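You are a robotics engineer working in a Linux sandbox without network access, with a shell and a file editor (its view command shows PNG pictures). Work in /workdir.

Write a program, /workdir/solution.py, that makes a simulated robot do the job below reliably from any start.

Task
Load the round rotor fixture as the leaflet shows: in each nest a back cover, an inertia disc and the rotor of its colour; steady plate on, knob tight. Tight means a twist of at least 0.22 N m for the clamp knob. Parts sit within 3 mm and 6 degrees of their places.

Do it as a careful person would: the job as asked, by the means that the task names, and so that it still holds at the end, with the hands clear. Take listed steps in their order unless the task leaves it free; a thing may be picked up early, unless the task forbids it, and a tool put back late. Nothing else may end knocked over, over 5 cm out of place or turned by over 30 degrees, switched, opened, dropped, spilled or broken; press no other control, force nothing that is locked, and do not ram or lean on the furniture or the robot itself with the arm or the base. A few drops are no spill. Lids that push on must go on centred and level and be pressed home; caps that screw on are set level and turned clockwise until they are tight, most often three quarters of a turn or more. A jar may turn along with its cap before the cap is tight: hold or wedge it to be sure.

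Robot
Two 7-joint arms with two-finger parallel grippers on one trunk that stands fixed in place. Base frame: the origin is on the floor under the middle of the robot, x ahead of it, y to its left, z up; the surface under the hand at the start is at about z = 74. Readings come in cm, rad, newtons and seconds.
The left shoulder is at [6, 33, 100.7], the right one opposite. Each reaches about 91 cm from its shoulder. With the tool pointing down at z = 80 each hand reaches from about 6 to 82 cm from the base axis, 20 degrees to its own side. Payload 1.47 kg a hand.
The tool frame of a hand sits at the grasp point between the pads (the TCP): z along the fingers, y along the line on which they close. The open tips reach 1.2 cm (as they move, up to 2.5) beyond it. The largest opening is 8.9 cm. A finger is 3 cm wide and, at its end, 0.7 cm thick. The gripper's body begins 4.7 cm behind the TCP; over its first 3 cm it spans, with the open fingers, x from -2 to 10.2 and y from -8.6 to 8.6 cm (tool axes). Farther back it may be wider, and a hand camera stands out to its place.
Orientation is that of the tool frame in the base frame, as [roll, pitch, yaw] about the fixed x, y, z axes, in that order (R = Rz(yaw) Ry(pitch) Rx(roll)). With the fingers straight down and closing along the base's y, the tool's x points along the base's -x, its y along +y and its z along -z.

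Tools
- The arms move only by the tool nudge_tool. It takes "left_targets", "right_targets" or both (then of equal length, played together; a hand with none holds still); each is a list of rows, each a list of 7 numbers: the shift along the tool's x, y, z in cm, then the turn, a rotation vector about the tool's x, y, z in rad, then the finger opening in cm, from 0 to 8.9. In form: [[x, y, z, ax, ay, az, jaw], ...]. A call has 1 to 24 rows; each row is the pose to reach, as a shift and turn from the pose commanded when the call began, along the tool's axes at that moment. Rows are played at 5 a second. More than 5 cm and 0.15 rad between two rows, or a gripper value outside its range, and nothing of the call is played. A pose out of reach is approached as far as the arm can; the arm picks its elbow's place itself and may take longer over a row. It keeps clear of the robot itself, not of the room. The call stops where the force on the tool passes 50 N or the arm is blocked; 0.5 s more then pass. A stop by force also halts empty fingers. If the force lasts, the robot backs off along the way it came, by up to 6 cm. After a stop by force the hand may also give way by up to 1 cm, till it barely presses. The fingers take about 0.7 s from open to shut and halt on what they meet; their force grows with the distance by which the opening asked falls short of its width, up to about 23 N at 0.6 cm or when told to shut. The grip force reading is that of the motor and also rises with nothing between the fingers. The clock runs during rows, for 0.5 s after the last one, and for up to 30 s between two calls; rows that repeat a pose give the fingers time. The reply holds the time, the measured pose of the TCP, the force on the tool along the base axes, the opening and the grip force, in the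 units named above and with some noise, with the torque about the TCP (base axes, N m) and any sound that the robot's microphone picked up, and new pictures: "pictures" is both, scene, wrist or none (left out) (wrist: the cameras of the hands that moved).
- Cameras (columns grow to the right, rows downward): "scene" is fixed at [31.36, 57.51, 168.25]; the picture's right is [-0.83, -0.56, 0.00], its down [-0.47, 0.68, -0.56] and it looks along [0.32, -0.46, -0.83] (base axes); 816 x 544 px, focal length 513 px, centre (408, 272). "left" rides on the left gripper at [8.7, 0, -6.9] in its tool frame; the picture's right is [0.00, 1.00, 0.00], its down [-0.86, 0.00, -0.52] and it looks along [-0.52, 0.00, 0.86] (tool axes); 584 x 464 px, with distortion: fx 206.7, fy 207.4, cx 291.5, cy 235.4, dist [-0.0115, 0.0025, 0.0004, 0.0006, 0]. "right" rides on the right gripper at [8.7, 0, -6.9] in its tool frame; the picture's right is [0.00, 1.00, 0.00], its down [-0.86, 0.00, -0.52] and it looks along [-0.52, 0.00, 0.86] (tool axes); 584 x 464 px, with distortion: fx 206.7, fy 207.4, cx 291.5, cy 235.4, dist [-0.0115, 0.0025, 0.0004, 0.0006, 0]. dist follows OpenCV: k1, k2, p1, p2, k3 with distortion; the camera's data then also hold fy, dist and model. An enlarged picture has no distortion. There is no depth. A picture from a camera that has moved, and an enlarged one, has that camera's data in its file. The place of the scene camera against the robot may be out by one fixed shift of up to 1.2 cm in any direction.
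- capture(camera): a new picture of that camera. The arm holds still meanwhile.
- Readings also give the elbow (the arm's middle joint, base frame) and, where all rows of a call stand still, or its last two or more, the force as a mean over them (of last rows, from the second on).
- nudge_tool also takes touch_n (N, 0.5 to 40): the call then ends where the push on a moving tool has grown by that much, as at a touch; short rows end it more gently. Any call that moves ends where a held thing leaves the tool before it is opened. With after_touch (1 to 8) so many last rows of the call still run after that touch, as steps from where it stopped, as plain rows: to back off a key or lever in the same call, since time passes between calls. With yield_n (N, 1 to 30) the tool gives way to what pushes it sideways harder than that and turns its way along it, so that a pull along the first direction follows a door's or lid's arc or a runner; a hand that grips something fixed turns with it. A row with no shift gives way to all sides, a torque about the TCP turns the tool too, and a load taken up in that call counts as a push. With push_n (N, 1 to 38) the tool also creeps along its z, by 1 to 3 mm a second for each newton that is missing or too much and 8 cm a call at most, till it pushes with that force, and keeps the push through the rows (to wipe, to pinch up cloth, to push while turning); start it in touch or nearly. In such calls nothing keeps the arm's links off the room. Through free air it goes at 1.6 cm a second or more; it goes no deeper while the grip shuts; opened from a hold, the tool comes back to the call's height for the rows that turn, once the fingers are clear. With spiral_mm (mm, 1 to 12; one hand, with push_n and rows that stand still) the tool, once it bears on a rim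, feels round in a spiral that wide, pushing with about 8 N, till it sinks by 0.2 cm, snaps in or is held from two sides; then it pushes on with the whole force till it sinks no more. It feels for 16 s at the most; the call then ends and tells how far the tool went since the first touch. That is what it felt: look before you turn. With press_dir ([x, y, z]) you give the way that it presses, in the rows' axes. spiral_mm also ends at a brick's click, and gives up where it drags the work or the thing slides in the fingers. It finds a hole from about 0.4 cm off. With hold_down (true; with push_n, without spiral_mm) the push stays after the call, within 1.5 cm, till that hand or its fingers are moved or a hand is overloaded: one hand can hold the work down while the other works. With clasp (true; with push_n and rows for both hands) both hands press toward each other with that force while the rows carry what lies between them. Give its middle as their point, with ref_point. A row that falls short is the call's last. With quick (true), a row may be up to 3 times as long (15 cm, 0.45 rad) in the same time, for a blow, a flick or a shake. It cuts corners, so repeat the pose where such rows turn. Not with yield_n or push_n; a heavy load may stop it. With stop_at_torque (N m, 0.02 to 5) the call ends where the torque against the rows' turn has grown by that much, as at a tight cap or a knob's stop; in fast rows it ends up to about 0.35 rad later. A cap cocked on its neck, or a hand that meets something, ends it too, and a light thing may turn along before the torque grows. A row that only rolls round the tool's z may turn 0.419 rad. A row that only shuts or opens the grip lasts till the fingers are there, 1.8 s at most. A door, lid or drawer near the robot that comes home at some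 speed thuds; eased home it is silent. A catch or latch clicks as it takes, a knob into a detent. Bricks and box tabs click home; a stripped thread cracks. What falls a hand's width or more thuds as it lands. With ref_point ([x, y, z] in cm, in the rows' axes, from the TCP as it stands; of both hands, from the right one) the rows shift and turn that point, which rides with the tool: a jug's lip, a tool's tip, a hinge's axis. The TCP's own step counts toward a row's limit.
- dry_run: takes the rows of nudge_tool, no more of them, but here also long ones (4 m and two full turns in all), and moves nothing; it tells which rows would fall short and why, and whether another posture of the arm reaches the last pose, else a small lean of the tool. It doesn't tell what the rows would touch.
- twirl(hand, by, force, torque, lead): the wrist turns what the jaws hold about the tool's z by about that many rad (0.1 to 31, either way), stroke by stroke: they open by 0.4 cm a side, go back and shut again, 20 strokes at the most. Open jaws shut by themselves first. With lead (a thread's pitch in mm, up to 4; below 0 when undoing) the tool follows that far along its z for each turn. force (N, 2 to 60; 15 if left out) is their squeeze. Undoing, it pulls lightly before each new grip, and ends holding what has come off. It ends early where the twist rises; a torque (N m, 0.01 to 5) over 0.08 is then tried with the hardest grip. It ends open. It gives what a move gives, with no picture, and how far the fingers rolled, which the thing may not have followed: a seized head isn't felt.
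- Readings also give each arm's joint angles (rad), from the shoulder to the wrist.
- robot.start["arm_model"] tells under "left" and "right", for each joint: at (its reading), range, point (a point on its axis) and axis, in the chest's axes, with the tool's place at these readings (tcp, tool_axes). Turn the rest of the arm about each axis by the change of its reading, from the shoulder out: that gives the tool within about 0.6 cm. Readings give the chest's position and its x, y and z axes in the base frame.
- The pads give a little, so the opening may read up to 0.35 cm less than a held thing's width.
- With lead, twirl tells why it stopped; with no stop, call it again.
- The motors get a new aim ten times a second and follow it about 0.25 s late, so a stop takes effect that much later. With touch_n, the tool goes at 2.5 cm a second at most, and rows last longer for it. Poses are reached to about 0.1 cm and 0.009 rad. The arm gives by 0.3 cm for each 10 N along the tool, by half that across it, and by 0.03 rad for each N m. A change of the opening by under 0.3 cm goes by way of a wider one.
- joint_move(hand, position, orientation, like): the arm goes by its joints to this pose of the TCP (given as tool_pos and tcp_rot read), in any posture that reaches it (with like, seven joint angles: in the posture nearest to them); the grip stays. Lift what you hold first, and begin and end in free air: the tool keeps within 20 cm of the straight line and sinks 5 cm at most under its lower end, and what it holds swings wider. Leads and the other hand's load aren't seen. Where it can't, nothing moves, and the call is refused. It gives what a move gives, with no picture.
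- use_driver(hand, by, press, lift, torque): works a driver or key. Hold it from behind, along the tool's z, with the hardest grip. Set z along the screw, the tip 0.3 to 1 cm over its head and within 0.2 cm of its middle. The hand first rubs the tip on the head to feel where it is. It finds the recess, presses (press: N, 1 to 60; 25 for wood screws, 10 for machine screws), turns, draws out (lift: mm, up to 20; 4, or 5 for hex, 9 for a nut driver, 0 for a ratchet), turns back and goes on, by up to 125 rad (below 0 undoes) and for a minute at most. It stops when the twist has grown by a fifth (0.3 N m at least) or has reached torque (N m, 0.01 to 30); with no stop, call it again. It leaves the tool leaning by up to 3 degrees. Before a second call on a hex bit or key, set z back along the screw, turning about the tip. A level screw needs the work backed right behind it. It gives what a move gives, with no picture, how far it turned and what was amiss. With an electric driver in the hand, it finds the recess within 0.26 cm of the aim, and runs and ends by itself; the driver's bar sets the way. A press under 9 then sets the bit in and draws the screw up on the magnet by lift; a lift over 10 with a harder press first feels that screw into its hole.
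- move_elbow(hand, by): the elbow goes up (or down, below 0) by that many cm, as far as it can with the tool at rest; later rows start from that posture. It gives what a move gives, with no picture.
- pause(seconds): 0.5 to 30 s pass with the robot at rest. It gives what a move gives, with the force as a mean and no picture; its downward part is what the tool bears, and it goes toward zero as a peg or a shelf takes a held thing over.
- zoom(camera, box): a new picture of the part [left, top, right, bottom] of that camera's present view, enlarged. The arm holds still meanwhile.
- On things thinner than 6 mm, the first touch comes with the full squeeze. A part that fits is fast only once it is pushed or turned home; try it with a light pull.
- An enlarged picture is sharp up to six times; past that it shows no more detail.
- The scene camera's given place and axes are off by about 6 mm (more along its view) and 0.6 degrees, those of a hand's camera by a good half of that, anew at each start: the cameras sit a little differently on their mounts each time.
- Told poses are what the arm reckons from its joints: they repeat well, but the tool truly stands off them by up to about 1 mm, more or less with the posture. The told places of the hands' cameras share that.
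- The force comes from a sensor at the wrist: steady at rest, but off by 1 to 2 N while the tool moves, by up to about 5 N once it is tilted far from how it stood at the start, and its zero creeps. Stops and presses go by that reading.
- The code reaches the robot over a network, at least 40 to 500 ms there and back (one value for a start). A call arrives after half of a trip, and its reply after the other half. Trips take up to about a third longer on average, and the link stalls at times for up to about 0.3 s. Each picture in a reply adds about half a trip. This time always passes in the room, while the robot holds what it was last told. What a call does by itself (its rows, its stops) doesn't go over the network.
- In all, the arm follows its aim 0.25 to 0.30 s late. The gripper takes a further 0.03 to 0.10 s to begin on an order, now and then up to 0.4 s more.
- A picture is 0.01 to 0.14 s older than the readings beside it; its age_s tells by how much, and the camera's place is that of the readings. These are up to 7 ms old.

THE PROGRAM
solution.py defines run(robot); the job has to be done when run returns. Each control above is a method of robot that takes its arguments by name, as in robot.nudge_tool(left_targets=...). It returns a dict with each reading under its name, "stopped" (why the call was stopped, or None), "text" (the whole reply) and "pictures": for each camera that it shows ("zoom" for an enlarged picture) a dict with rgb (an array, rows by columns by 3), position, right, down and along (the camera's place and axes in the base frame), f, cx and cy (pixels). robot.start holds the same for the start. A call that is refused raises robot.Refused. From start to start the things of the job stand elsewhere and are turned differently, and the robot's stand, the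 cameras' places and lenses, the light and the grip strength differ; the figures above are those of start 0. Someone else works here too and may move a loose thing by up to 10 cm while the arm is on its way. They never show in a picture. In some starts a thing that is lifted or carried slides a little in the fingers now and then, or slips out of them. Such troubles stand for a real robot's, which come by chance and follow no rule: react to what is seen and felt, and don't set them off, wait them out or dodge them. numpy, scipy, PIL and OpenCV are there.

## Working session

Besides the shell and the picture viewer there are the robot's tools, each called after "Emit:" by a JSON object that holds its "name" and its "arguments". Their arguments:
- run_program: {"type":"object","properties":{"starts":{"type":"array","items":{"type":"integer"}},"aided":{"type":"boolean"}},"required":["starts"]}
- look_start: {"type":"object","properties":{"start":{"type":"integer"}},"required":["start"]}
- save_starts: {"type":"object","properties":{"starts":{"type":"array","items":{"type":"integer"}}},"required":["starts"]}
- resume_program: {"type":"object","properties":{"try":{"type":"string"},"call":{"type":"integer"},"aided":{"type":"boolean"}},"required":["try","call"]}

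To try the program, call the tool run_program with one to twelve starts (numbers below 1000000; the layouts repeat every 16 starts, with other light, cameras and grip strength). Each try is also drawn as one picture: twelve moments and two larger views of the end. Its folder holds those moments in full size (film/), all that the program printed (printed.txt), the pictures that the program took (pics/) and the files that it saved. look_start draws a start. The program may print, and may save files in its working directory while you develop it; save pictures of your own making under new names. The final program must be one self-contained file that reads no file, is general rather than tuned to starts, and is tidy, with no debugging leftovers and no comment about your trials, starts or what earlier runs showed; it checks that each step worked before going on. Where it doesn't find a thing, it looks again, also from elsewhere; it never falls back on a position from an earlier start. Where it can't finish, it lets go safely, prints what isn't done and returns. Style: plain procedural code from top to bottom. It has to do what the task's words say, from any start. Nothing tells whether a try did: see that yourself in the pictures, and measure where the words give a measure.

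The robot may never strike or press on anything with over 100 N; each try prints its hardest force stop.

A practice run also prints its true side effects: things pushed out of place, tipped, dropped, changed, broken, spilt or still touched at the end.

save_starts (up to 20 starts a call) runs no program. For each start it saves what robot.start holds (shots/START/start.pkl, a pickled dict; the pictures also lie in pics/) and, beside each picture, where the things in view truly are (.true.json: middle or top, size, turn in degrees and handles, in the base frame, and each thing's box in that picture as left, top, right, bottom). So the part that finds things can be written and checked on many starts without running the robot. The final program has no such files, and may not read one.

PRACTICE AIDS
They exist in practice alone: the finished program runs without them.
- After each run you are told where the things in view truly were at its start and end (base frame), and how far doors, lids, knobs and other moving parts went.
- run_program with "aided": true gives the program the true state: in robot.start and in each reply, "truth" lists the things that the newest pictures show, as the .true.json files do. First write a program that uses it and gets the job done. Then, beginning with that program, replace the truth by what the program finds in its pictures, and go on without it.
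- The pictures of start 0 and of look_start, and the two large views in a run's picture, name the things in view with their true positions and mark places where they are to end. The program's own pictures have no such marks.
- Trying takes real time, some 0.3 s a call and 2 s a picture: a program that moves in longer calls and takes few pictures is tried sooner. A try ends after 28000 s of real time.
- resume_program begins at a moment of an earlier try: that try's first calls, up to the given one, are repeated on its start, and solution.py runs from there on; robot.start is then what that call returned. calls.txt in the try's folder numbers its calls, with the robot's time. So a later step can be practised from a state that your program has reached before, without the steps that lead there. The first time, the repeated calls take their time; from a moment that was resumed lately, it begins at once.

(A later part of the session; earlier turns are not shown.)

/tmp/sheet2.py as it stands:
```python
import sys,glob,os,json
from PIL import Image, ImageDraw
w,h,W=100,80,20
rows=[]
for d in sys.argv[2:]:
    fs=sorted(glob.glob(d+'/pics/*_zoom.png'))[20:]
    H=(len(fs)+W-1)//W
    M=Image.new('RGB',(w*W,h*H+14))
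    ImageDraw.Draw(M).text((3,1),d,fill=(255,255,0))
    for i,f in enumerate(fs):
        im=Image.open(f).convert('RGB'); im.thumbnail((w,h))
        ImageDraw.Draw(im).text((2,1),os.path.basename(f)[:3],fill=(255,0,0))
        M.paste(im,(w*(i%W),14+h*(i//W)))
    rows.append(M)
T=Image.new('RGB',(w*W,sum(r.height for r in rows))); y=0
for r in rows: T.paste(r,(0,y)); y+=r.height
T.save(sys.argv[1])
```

Emit:
{"name": "run_program", "arguments": {"starts": [400,401,402,403,404,405,406,407,408,409,410,411], "aided": false}}

```text
start 400: the program ran to its end; ended at 767 s after 302 calls; force stops 0; side effects: none; picture: runs/049_start400/film.png
truly, at the start (base frame, cm): small back cover middle [66.7, 22.5, 74.9], turned -89.0 degrees; small inertia disc middle [73.4, -2.6, 74.7], turned -49.0 degrees; red banded short rotor middle [64.9, -34.3, 80.8], turned -92.0 degrees; small back cover middle [55.7, 33.1, 74.9], turned -116.0 degrees; small inertia disc middle [59.3, 18.4, 74.7], turned -73.0 degrees; yellow banded short rotor middle [65.3, -22.3, 80.8], turned -92.0 degrees; small back cover middle [60.7, 43.3, 74.9], turned -56.0 degrees; small inertia disc middle [33.9, 33.3, 74.7], turned 99.0 degrees; blue banded short rotor middle [65.1, -28.3, 80.8], turned -92.0 degrees; steady plate middle [50.9, -20.8, 75.1], turned 14.0 degrees; clamp knob middle [77.3, -27.2, 75.2], turned -112.0 degrees
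truly, at the end (base frame, cm): small back cover middle [55.2, -5.2, 77.5], turned 150.0 degrees; small inertia disc middle [55.2, 6.2, 78.6], turned -71.0 degrees; red banded short rotor middle [55.2, 6.2, 83.2], turned 29.0 degrees; small back cover middle [55.2, 6.2, 77.5], turned 30.0 degrees; small inertia disc middle [65.2, 0.5, 78.6], turned -92.0 degrees; yellow banded short rotor middle [65.1, 0.5, 83.2], turned -109.0 degrees; small back cover middle [65.1, 0.5, 77.5], turned -90.0 degrees; small inertia disc middle [55.3, -5.1, 78.6], turned -118.0 degrees; blue banded short rotor middle [55.2, -5.2, 83.2], turned -62.0 degrees; steady plate middle [57.7, 2.0, 87.9], turned 30.0 degrees; clamp knob middle [58.5, 0.5, 90.2], turned -155.0 degrees
The fixture is loaded and the knob is tight: it withstood 0.37 N m.

start 401: the program ran to its end; ended at 692 s after 275 calls; force stops 0; side effects: none; picture: runs/049_start401/film.png
truly, at the start (base frame, cm): small back cover middle [57.2, 14.1, 74.9], turned -102.0 degrees; small inertia disc middle [39.6, 3.9, 74.7], turned 141.0 degrees; red banded short rotor middle [65.7, -41.0, 80.8], turned -104.0 degrees; small back cover middle [42.4, 14.2, 74.9], turned -84.0 degrees; small inertia disc middle [67.9, 21.2, 74.7], turned -87.0 degrees; yellow banded short rotor middle [68.6, -29.4, 80.8], turned -104.0 degrees; small back cover middle [38.9, 39.5, 74.9], turned -162.0 degrees; small inertia disc middle [63.3, 38.1, 74.7], turned 128.0 degrees; blue banded short rotor middle [67.1, -35.2, 80.8], turned -104.0 degrees; steady plate middle [44.3, -38.5, 75.1], turned -119.0 degrees; clamp knob middle [43.4, -17.7, 75.2], turned -68.0 degrees
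truly, at the end (base frame, cm): small back cover middle [55.2, -10.3, 77.5], turned 150.0 degrees; small inertia disc middle [55.3, -10.3, 78.6], turned 99.0 degrees; red banded short rotor middle [55.3, 1.2, 83.2], turned -72.0 degrees; small back cover middle [55.3, 1.2, 77.5], turned -60.0 degrees; small inertia disc middle [55.3, 1.2, 78.6], turned 8.0 degrees; yellow banded short rotor middle [65.2, -4.5, 83.2], turned -108.0 degrees; small back cover middle [65.2, -4.5, 77.5], turned 180.0 degrees; small inertia disc middle [65.2, -4.5, 78.6], turned 89.0 degrees; blue banded short rotor middle [55.3, -10.3, 83.2], turned -72.0 degrees; steady plate middle [60.2, -4.5, 87.9], turned -90.0 degrees; clamp knob middle [58.5, -4.5, 90.2], turned -108.0 degrees
The fixture is loaded and the knob is tight: it withstood 0.34 N m.

start 402: the program ran to its end; ended at 702 s after 303 calls; force stops 0; side effects: none; picture: runs/049_start402/film.png
truly, at the start (base frame, cm): small back cover middle [57.2, 14.9, 74.9], turned -78.0 degrees; small inertia disc middle [77.1, 7.1, 74.7], turned 101.0 degrees; red banded short rotor middle [69.8, -36.0, 80.8], turned -99.0 degrees; small back cover middle [62.2, 27.1, 74.9], turned 72.0 degrees; small inertia disc middle [68.5, 13.5, 74.7], turned -82.0 degrees; yellow banded short rotor middle [71.6, -24.2, 80.8], turned -99.0 degrees; small back cover middle [60.9, 41.7, 74.9], turned -160.0 degrees; small inertia disc middle [71.9, 31.2, 74.7], turned 147.0 degrees; blue banded short rotor middle [70.7, -30.1, 80.8], turned -99.0 degrees; steady plate middle [50.9, -26.7, 75.1], turned -168.0 degrees; clamp knob middle [42.0, -39.5, 75.2], turned 14.0 degrees; terminal holder middle [62.0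, 81.0, 74.7], turned -90.0 degrees
truly, at the end (base frame, cm): small back cover middle [70.2, -4.5, 77.5], turned -90.0 degrees; small inertia disc middle [60.3, -10.2, 78.6], turned 107.0 degrees; red banded short rotor middle [60.3, 1.2, 83.2], turned -131.0 degrees; small back cover middle [60.3, -10.2, 77.5], turned -30.0 degrees; small inertia disc middle [60.3, 1.1, 78.6], turned 31.0 degrees; yellow banded short rotor middle [70.2, -4.5, 83.2], turned -116.0 degrees; small back cover middle [60.3, 1.2, 77.5], turned -60.0 degrees; small inertia disc middle [70.2, -4.5, 78.6], turned -162.0 degrees; blue banded short rotor middle [60.3, -10.2, 83.2], turned -70.0 degrees; steady plate middle [65.2, -4.5, 87.9], turned -90.0 degrees; clamp knob middle [63.5, -4.5, 90.2], turned 25.0 degrees
The fixture is loaded and the knob is tight: it withstood 0.35 N m.

start 403: the program ran to its end; ended at 812 s after 333 calls; force stops 0; side effects: none; picture: runs/049_start403/film.png
truly, at the start (base frame, cm): small back cover middle [52.7, 20.4, 74.9], turned -72.0 degrees; small inertia disc middle [42.1, 5.7, 74.7], turned -45.0 degrees; red banded short rotor middle [70.1, -34.1, 80.8], turned -82.0 degrees; small back cover middle [43.2, 18.9, 74.9], turned -112.0 degrees; small inertia disc middle [63.5, 20.9, 74.7], turned -109.0 degrees; yellow banded short rotor middle [68.5, -22.2, 80.8], turned -82.0 degrees; small back cover middle [49.3, 32.2, 74.9], turned -88.0 degrees; small inertia disc middle [63.5, 39.3, 74.7], turned 121.0 degrees; blue banded short rotor middle [69.3, -28.1, 80.8], turned -82.0 degrees; steady plate middle [36.9, -12.8, 75.1], turned 145.0 degrees; clamp knob middle [48.5, -36.0, 75.2], turned 3.0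 degrees
truly, at the end (base frame, cm): small back cover middle [55.2, -5.3, 77.5], turned 150.0 degrees; small inertia disc middle [55.3, -5.3, 78.6], turned -119.0 degrees; red banded short rotor middle [55.3, 6.2, 83.2], turned 20.0 degrees; small back cover middle [55.2, 6.2, 77.5], turned 30.0 degrees; small inertia disc middle [55.3, 6.2, 78.6], turned -9.0 degrees; yellow banded short rotor middle [65.1, 0.5, 83.2], turned -23.0 degrees; small back cover middle [65.1, 0.5, 77.5], turned -90.0 degrees; small inertia disc middle [65.1, 0.5, 78.6], turned 84.0 degrees; blue banded short rotor middle [55.2, -5.3, 83.2], turned -56.0 degrees; steady plate middle [57.6, -0.9, 87.9], turned 150.0 degrees; clamp knob middle [58.5, 0.5, 90.2], turned 28.0 degrees
The fixture is loaded and the knob is tight: it withstood 0.35 N m.

start 404: the program ran to its end; ended at 710 s after 274 calls; force stops 0; side effects: none; picture: runs/049_start404/film.png
truly, at the start (base frame, cm): small back cover middle [52.2, 18.3, 74.9], turned -62.0 degrees; small inertia disc middle [64.2, 17.7, 74.7], turned -61.0 degrees; red banded short rotor middle [70.2, -34.1, 80.8], turned -88.0 degrees; small back cover middle [68.3, 27.1, 74.9], turned -148.0 degrees; small inertia disc middle [71.9, 18.1, 74.7], turned -59.0 degrees; yellow banded short rotor middle [69.7, -22.1, 80.8], turned -88.0 degrees; small back cover middle [51.7, 43.1, 74.9], turned 128.0 degrees; small inertia disc middle [54.4, 32.9, 74.7], turned -17.0 degrees; blue banded short rotor middle [70.0, -28.1, 80.8], turned -88.0 degrees; steady plate middle [34.4, -25.7, 75.1], turned 127.0 degrees; clamp knob middle [54.2, -42.6, 75.2], turned 173.0 degrees
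truly, at the end (base frame, cm): small back cover middle [55.3, -5.2, 77.5], turned -120.0 degrees; small inertia disc middle [55.3, -5.3, 78.6], turned -142.0 degrees; red banded short rotor middle [55.3, 6.2, 83.2], turned 33.0 degrees; small back cover middle [55.3, 6.2, 77.5], turned -60.0 degrees; small inertia disc middle [55.3, 6.2, 78.6], turned -75.0 degrees; yellow banded short rotor middle [65.2, 0.5, 83.2], turned -102.0 degrees; small back cover middle [65.2, 0.5, 77.5], turned 90.0 degrees; small inertia disc middle [65.2, 0.5, 78.6], turned 9.0 degrees; blue banded short rotor middle [55.2, -5.3, 83.2], turned -62.0 degrees; steady plate middle [57.7, -0.9, 87.9], turned 150.0 degrees; clamp knob middle [58.5, 0.5, 90.2], turned -155.0 degrees
The fixture is loaded and the knob is tight: it withstood 0.37 N m.

start 405: the program ran to its end; ended at 688 s after 272 calls; force stops 0; side effects: none; picture: runs/049_start405/film.png
truly, at the start (base frame, cm): small back cover middle [51.6, 20.1, 74.9], turned -84.0 degrees; small inertia disc middle [66.9, 19.2, 74.7], turned -170.0 degrees; red banded short rotor middle [68.9, -28.4, 80.8], turned -74.0 degrees; small back cover middle [52.1, 32.0, 74.9], turned -68.0 degrees; small inertia disc middle [72.9, 27.7, 74.7], turned -121.0 degrees; yellow banded short rotor middle [65.7, -16.8, 80.8], turned -74.0 degrees; small back cover middle [54.1, 45.3, 74.9], turned -9.0 degrees; small inertia disc middle [37.0, 35.4, 74.7], turned 134.0 degrees; blue banded short rotor middle [67.3, -22.6, 80.8], turned -74.0 degrees; steady plate middle [47.5, -28.9, 75.1], turned 29.0 degrees; clamp knob middle [55.6, -48.2, 75.2], turned 38.0 degrees
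truly, at the end (base frame, cm): small back cover middle [55.3, -5.2, 77.5], turned 150.0 degrees; small inertia disc middle [55.3, -5.3, 78.6], turned 116.0 degrees; red banded short rotor middle [55.2, 6.2, 83.2], turned 27.0 degrees; small back cover middle [55.1, 6.3, 77.5], turned 30.0 degrees; small inertia disc middle [65.0, 0.6, 78.6], turned -150.0 degrees; yellow banded short rotor middle [65.1, 0.6, 83.2], turned -104.0 degrees; small back cover middle [65.1, 0.6, 77.5], turned 0.0 degrees; small inertia disc middle [55.2, 6.2, 78.6], turned -134.0 degrees; blue banded short rotor middle [55.3, -5.3, 83.2], turned -49.0 degrees; steady plate middle [57.7, 1.9, 87.9], turned 30.0 degrees; clamp knob middle [58.5, 0.5, 90.2], turned 73.0 degrees
The fixture is loaded and the knob is tight: it withstood 0.35 N m.

start 406: the program ran to its end; ended at 665 s after 277 calls; force stops 0; side effects: none; picture: runs/049_start406/film.png
truly, at the start (base frame, cm): small back cover middle [54.0, 13.2, 74.9], turned -92.0 degrees; small inertia disc middle [67.6, 14.6, 74.7], turned -59.0 degrees; red banded short rotor middle [73.7, -38.7, 80.8], turned -103.0 degrees; small back cover middle [54.8, 23.9, 74.9], turned 113.0 degrees; small inertia disc middle [66.5, 27.3, 74.7], turned -97.0 degrees; yellow banded short rotor middle [76.4, -27.0, 80.8], turned -103.0 degrees; small back cover middle [72.4, 38.4, 74.9], turned -176.0 degrees; small inertia disc middle [49.4, 39.2, 74.7], turned 154.0 degrees; blue banded short rotor middle [75.0, -32.9, 80.8], turned -103.0 degrees; steady plate middle [55.2, -24.9, 75.1], turned 106.0 degrees; clamp knob middle [56.1, -49.9, 75.2], turned -138.0 degrees
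truly, at the end (base frame, cm): small back cover middle [70.2, -4.5, 77.5], turned -180.0 degrees; small inertia disc middle [60.3, -10.2, 78.6], turned -137.0 degrees; red banded short rotor middle [60.2, 1.2, 83.2], turned -136.0 degrees; small back cover middle [60.2, -10.2, 77.5], turned -30.0 degrees; small inertia disc middle [60.2, 1.1, 78.6], turned -123.0 degrees; yellow banded short rotor middle [70.2, -4.6, 83.2], turned -103.0 degrees; small back cover middle [60.2, 1.2, 77.5], turned -60.0 degrees; small inertia disc middle [70.2, -4.6, 78.6], turned 79.0 degrees; blue banded short rotor middle [60.2, -10.3, 83.2], turned -73.0 degrees; steady plate middle [62.7, -6.0, 87.9], turned 150.0 degrees; clamp knob middle [63.5, -4.5, 90.2], turned -107.0 degrees
The fixture is loaded and the knob is tight: it withstood 0.36 N m.

start 407: the program ran to its end; ended at 812 s after 313 calls; force stops 0; side effects: none; picture: runs/049_start407/film.png
truly, at the start (base frame, cm): small back cover middle [54.4, 9.2, 74.9], turned 22.0 degrees; small inertia disc middle [74.3, 12.3, 74.7], turned -162.0 degrees; red banded short rotor middle [67.2, -38.1, 80.8], turned -70.0 degrees; small back cover middle [63.9, 8.9, 74.9], turned -65.0 degrees; small inertia disc middle [66.1, 20.6, 74.7], turned -70.0 degrees; yellow banded short rotor middle [63.1, -26.8, 80.8], turned -70.0 degrees; small back cover middle [63.7, 30.6, 74.9], turned 16.0 degrees; small inertia disc middle [42.1, 28.3, 74.7], turned -139.0 degrees; blue banded short rotor middle [65.2, -32.4, 80.8], turned -70.0 degrees; steady plate middle [40.5, -31.5, 75.1], turned 54.0 degrees; clamp knob middle [69.8, -49.1, 75.2], turned 30.0 degrees
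truly, at the end (base frame, cm): small back cover middle [70.2, -9.4, 77.5], turned 0.0 degrees; small inertia disc middle [60.3, -15.2, 78.6], turned -127.0 degrees; red banded short rotor middle [60.3, -3.7, 83.2], turned -55.0 degrees; small back cover middle [60.3, -15.2, 77.5], turned -120.0 degrees; small inertia disc middle [60.3, -3.7, 78.6], turned 33.0 degrees; yellow banded short rotor middle [70.2, -9.5, 83.2], turned -12.0 degrees; small back cover middle [60.2, -3.7, 77.5], turned 120.0 degrees; small inertia disc middle [70.2, -9.5, 78.6], turned -155.0 degrees; blue banded short rotor middle [60.3, -15.2, 83.2], turned -53.0 degrees; steady plate middle [62.6, -10.9, 87.9], turned 150.0 degrees; clamp knob middle [63.5, -9.5, 90.2], turned 25.0 degrees
The fixture is loaded and the knob is tight: it withstood 0.41 N m.

start 408: the program ran to its end; ended at 703 s after 304 calls; force stops 0; side effects: none; picture: runs/049_start408/film.png
truly, at the start (base frame, cm): small back cover middle [51.7, 13.6, 74.9], turned -92.0 degrees; small inertia disc middle [45.7, -10.8, 74.7], turned 175.0 degrees; red banded short rotor middle [76.0, -35.3, 80.8], turned -70.0 degrees; small back cover middle [66.2, 13.9, 74.9], turned -130.0 degrees; small inertia disc middle [74.4, 25.3, 74.7], turned -119.0 degrees; yellow banded short rotor middle [71.9, -24.0, 80.8], turned -70.0 degrees; small back cover middle [59.4, 32.2, 74.9], turned -100.0 degrees; small inertia disc middle [77.2, 34.1, 74.7], turned 170.0 degrees; blue banded short rotor middle [74.0, -29.6, 80.8], turned -70.0 degrees; steady plate middle [44.9, -25.9, 75.1], turned 68.0 degrees; clamp knob middle [59.8, -20.6, 75.2], turned -92.0 degrees; terminal holder middle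 [62.0, 81.0, 74.7], turned -90.0 degrees; blue wound tooth middle [57.6, 93.1, 77.5], turned -180.0 degrees; red wound tooth middle [64.0, 93.1, 77.5], turned -180.0 degrees; yellow wound tooth middle [57.6, 97.5, 77.5], turned -180.0 degrees
truly, at the end (base frame, cm): small back cover middle [70.1, -4.4, 77.5], turned -180.0 degrees; small inertia disc middle [70.1, -4.4, 78.6], turned 159.0 degrees; red banded short rotor middle [60.2, 1.1, 83.2], turned -40.0 degrees; small back cover middle [60.2, -10.3, 77.5], turned 150.0 degrees; small inertia disc middle [60.2, 1.1, 78.6], turned -27.0 degrees; yellow banded short rotor middle [70.1, -4.4, 83.2], turned -25.0 degrees; small back cover middle [60.2, 1.2, 77.5], turned 30.0 degrees; small inertia disc middle [60.2, -10.3, 78.6], turned 10.0 degrees; blue banded short rotor middle [60.2, -10.3, 83.2], turned -48.0 degrees; steady plate middle [62.6, -5.9, 87.9], turned 150.0 degrees; clamp knob middle [63.5, -4.5, 90.2], turned -19.0 degrees
The fixture is loaded and the knob is tight: it withstood 0.30 N m.

start 409: the program ran to its end; ended at 688 s after 286 calls; force stops 0; side effects: none; picture: runs/049_start409/film.png
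truly, at the start (base frame, cm): small back cover middle [67.6, 15.5, 74.9], turned -60.0 degrees; small inertia disc middle [69.1, 25.9, 74.7], turned -122.0 degrees; red banded short rotor middle [64.5, -33.4, 80.8], turned -80.0 degrees; small back cover middle [46.4, 22.0, 74.9], turned -81.0 degrees; small inertia disc middle [56.9, 12.2, 74.7], turned 106.0 degrees; yellow banded short rotor middle [62.3, -21.6, 80.8], turned -80.0 degrees; small back cover middle [59.2, 35.4, 74.9], turned 175.0 degrees; small inertia disc middle [34.3, 22.7, 74.7], turned -148.0 degrees; blue banded short rotor middle [63.4, -27.5, 80.8], turned -80.0 degrees; steady plate middle [42.4, -27.1, 75.1], turned 165.0 degrees; clamp knob middle [60.3, -42.4, 75.2], turned 20.0 degrees
truly, at the end (base frame, cm): small back cover middle [55.2, -10.3, 77.5], turned -120.0 degrees; small inertia disc middle [55.3, 1.2, 78.6], turned -30.0 degrees; red banded short rotor middle [55.3, 1.2, 83.2], turned 8.0 degrees; small back cover middle [55.3, 1.2, 77.5], turned 30.0 degrees; small inertia disc middle [65.2, -4.5, 78.6], turned 95.0 degrees; yellow banded short rotor middle [65.2, -4.5, 83.2], turned -97.0 degrees; small back cover middle [65.2, -4.5, 77.5], turned -180.0 degrees; small inertia disc middle [55.2, -10.3, 78.6], turned 147.0 degrees; blue banded short rotor middle [55.2, -10.3, 83.2], turned -62.0 degrees; steady plate middle [60.2, -4.5, 87.9], turned -90.0 degrees; clamp knob middle [58.5, -4.5, 90.2], turned 26.0 degrees
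The fixture is loaded and the knob is tight: it withstood 0.35 N m.

start 410: the program ran to its end; ended at 703 s after 290 calls; force stops 0; side effects: none; picture: runs/049_start410/film.png
truly, at the start (base frame, cm): small back cover middle [72.2, 31.1, 74.9], turned -103.0 degrees; small inertia disc middle [73.4, 20.0, 74.7], turned 107.0 degrees; red banded short rotor middle [60.0, -25.7, 80.8], turned -110.0 degrees; small back cover middle [51.9, 29.7, 74.9], turned -116.0 degrees; small inertia disc middle [60.6, 28.7, 74.7], turned -57.0 degrees; yellow banded short rotor middle [64.0, -14.4, 80.8], turned -110.0 degrees; small back cover middle [56.2, 50.6, 74.9], turned -150.0 degrees; small inertia disc middle [44.9, 51.5, 74.7], turned 15.0 degrees; blue banded short rotor middle [62.0, -20.0, 80.8], turned -110.0 degrees; steady plate middle [46.6, -7.9, 75.1], turned -3.0 degrees; clamp knob middle [46.5, -22.3, 75.2], turned -127.0 degrees
truly, at the end (base frame, cm): small back cover middle [55.2, 16.2, 77.5], turned 30.0 degrees; small inertia disc middle [55.3, 4.7, 78.6], turned 24.0 degrees; red banded short rotor middle [55.2, 16.2, 83.2], turned -50.0 degrees; small back cover middle [55.2, 4.7, 77.5], turned 150.0 degrees; small inertia disc middle [55.3, 16.2, 78.6], turned 41.0 degrees; yellow banded short rotor middle [65.1, 10.5, 83.2], turned -103.0 degrees; small back cover middle [65.1, 10.5, 77.5], turned 180.0 degrees; small inertia disc middle [65.1, 10.5, 78.6], turned -30.0 degrees; blue banded short rotor middle [55.2, 4.7, 83.2], turned -80.0 degrees; steady plate middle [57.7, 11.9, 87.9], turned 30.0 degrees; clamp knob middle [58.5, 10.5, 90.2], turned -155.0 degrees
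The fixture is loaded and the knob is tight: it withstood 0.41 N m.

start 411: the program ran to its end; ended at 777 s after 337 calls; force stops 0; side effects: none; picture: runs/049_start411/film.png
truly, at the start (base frame, cm): small back cover middle [72.6, 22.5, 74.9], turned 7.0 degrees; small inertia disc middle [60.1, 21.1, 74.7], turned 178.0 degrees; red banded short rotor middle [61.1, -30.9, 80.8], turned -100.0 degrees; small back cover middle [50.5, 23.1, 74.9], turned -122.0 degrees; small inertia disc middle [64.9, 29.0, 74.7], turned -88.0 degrees; yellow banded short rotor middle [63.2, -19.1, 80.8], turned -100.0 degrees; small back cover middle [56.4, 38.2, 74.9], turned -78.0 degrees; small inertia disc middle [65.3, 40.2, 74.7], turned -44.0 degrees; blue banded short rotor middle [62.1, -25.0, 80.8], turned -100.0 degrees; steady plate middle [64.4, -45.1, 75.1], turned -158.0 degrees; clamp knob middle [50.5, -18.3, 75.2], turned 7.0 degrees
truly, at the end (base frame, cm): small back cover middle [55.2, -5.2, 77.5], turned -120.0 degrees; small inertia disc middle [55.3, -5.2, 78.6], turned 100.0 degrees; red banded short rotor middle [55.2, 6.2, 83.2], turned -58.0 degrees; small back cover middle [55.2, 6.2, 77.5], turned 30.0 degrees; small inertia disc middle [55.2, 6.2, 78.6], turned 10.0 degrees; yellow banded short rotor middle [65.1, 0.5, 83.2], turned -95.0 degrees; small back cover middle [65.1, 0.5, 77.5], turned -90.0 degrees; small inertia disc middle [65.1, 0.6, 78.6], turned -80.0 degrees; blue banded short rotor middle [55.3, -5.3, 83.2], turned -75.0 degrees; steady plate middle [60.2, 0.5, 87.9], turned -90.0 degrees; clamp knob middle [58.5, 0.5, 90.2], turned -21.0 degrees
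The fixture is loaded and the knob is tight: it withstood 0.35 N m.
```

```bash
cd /workdir && cmp solution.py dev/final_d.py && cmp solution.py runs/049_start411/solution.py && echo "solution.py is the tested file" && cp -r src dev/src_049 && python3 /tmp/sheet2.py /tmp/a.png runs/049_start40[0-5] && python3 /tmp/sheet2.py /tmp/b.png runs/049_start40[6-9] runs/049_start41*; python3 - <<'E'
import numpy as np
# the true end places of this batch that lie farthest from a nest's middle, as (post x, post y, part x, part y)
for px,py,x,y in [(58.5,.5,65.0,.6),(58.5,.5,55.1,6.3),(58.5,.5,55.3,-5.1),(63.5,-4.5,70.2,-4.6),(63.5,-4.5,60.3,1.1),(63.5,-9.5,60.3,-3.7),(63.5,-9.5,70.2,-9.4)]:
    nests=[(px+6.6*np.cos(a),py+6.6*np.sin(a)) for a in (0,2*np.pi/3,4*np.pi/3)]
    print('%.1f mm'%(10*min(np.hypot(x-a,y-b) for a,b in nests)),end='  ')
E
```

```text
solution.py is the tested file
1.4 mm  1.3 mm  1.5 mm  1.4 mm  1.5 mm  1.3 mm  1.4 mm  
```

View /tmp/a.png

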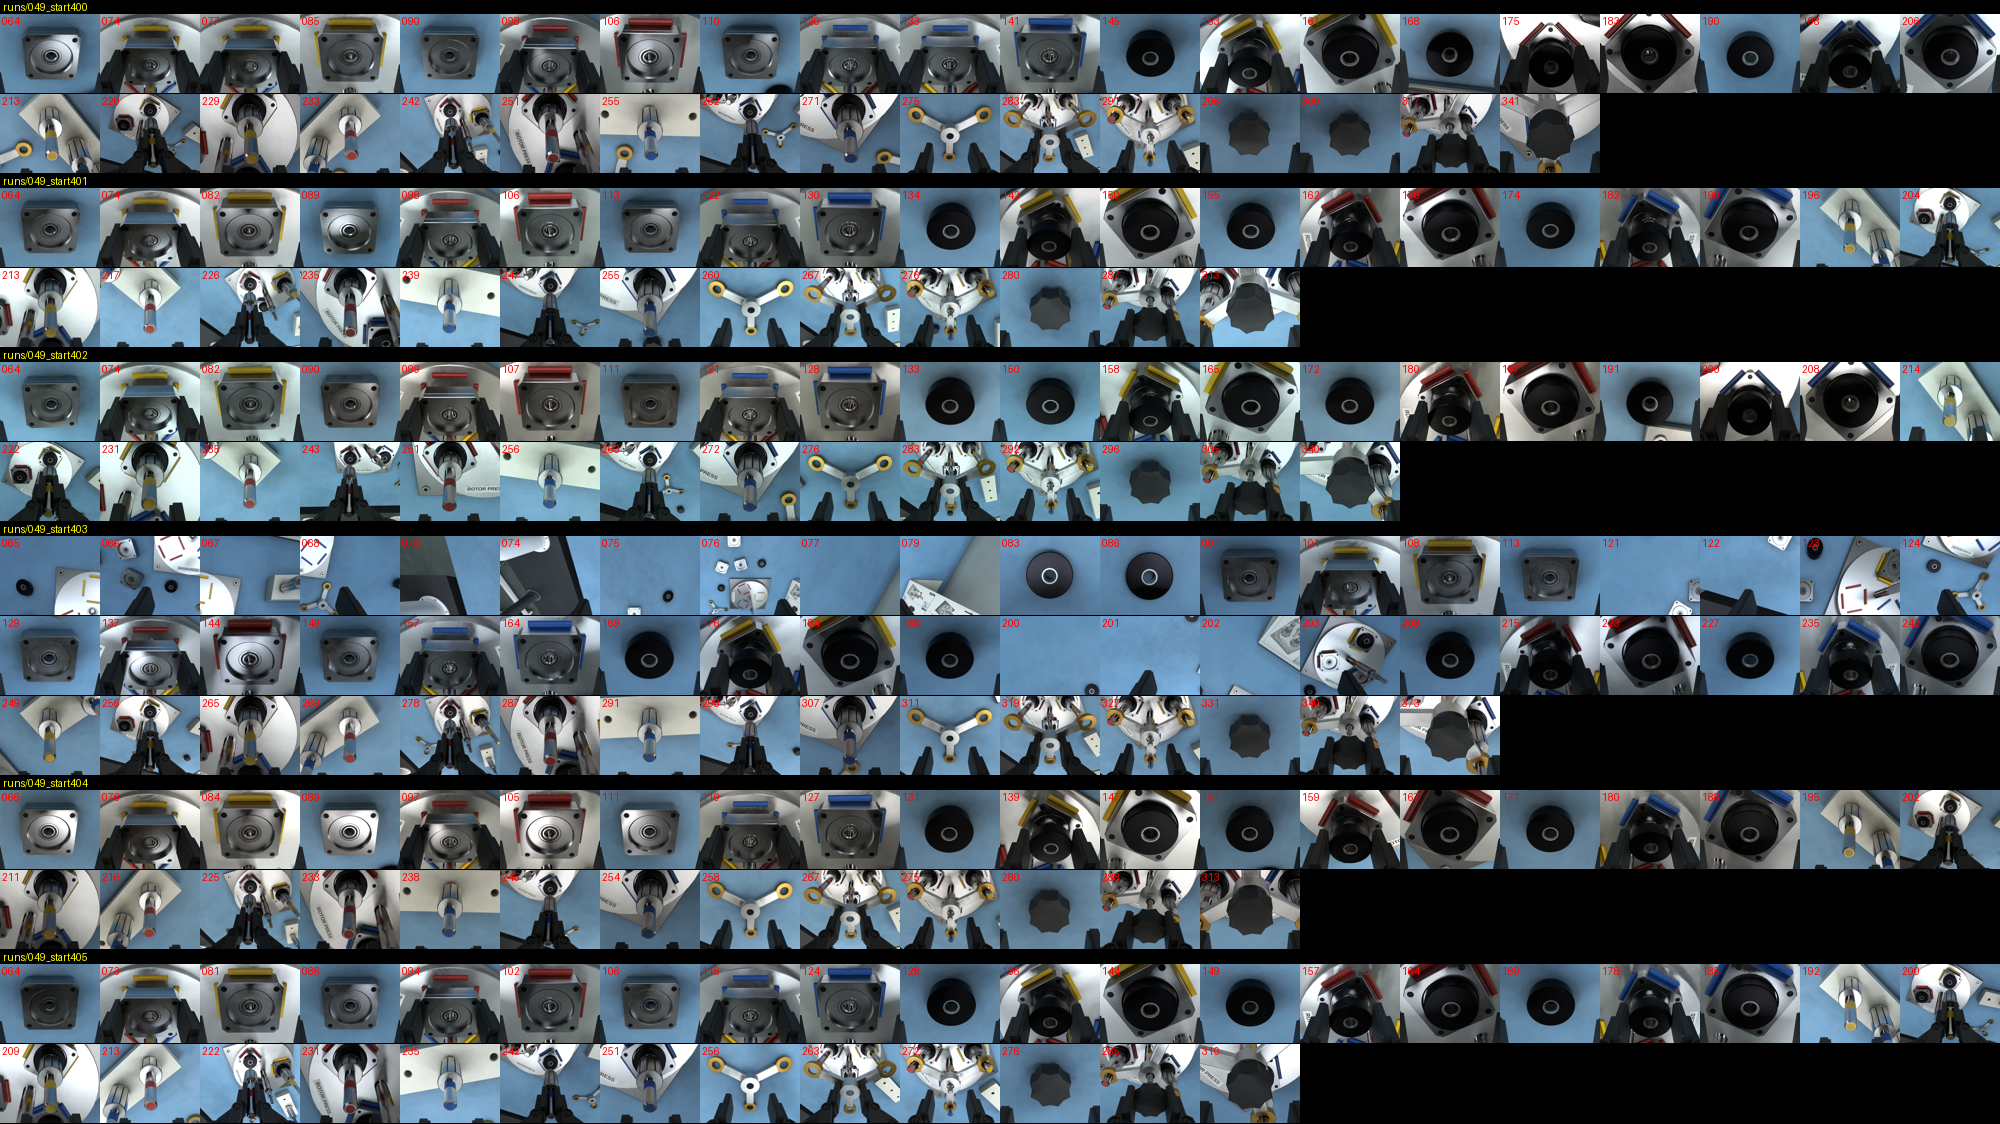

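View /tmp/b.png

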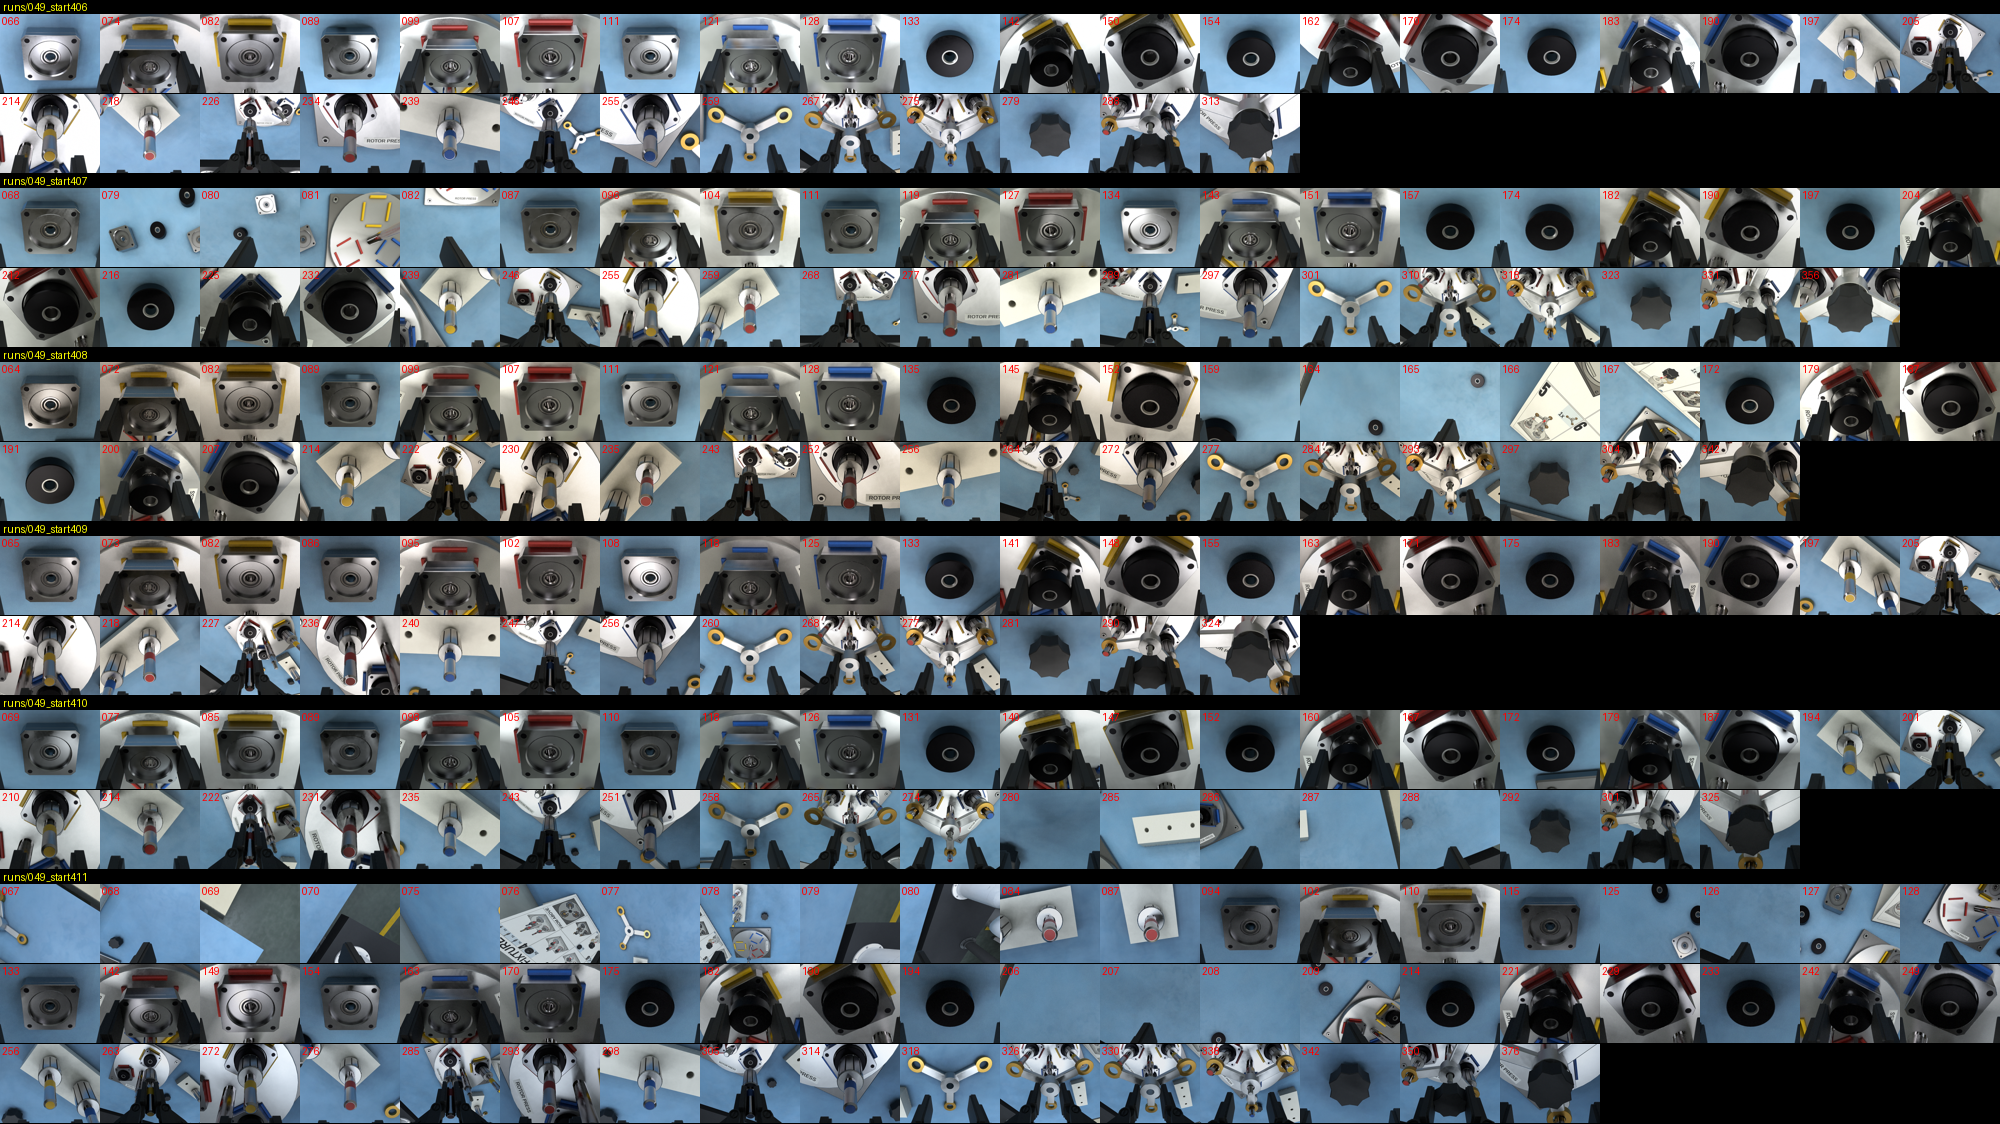

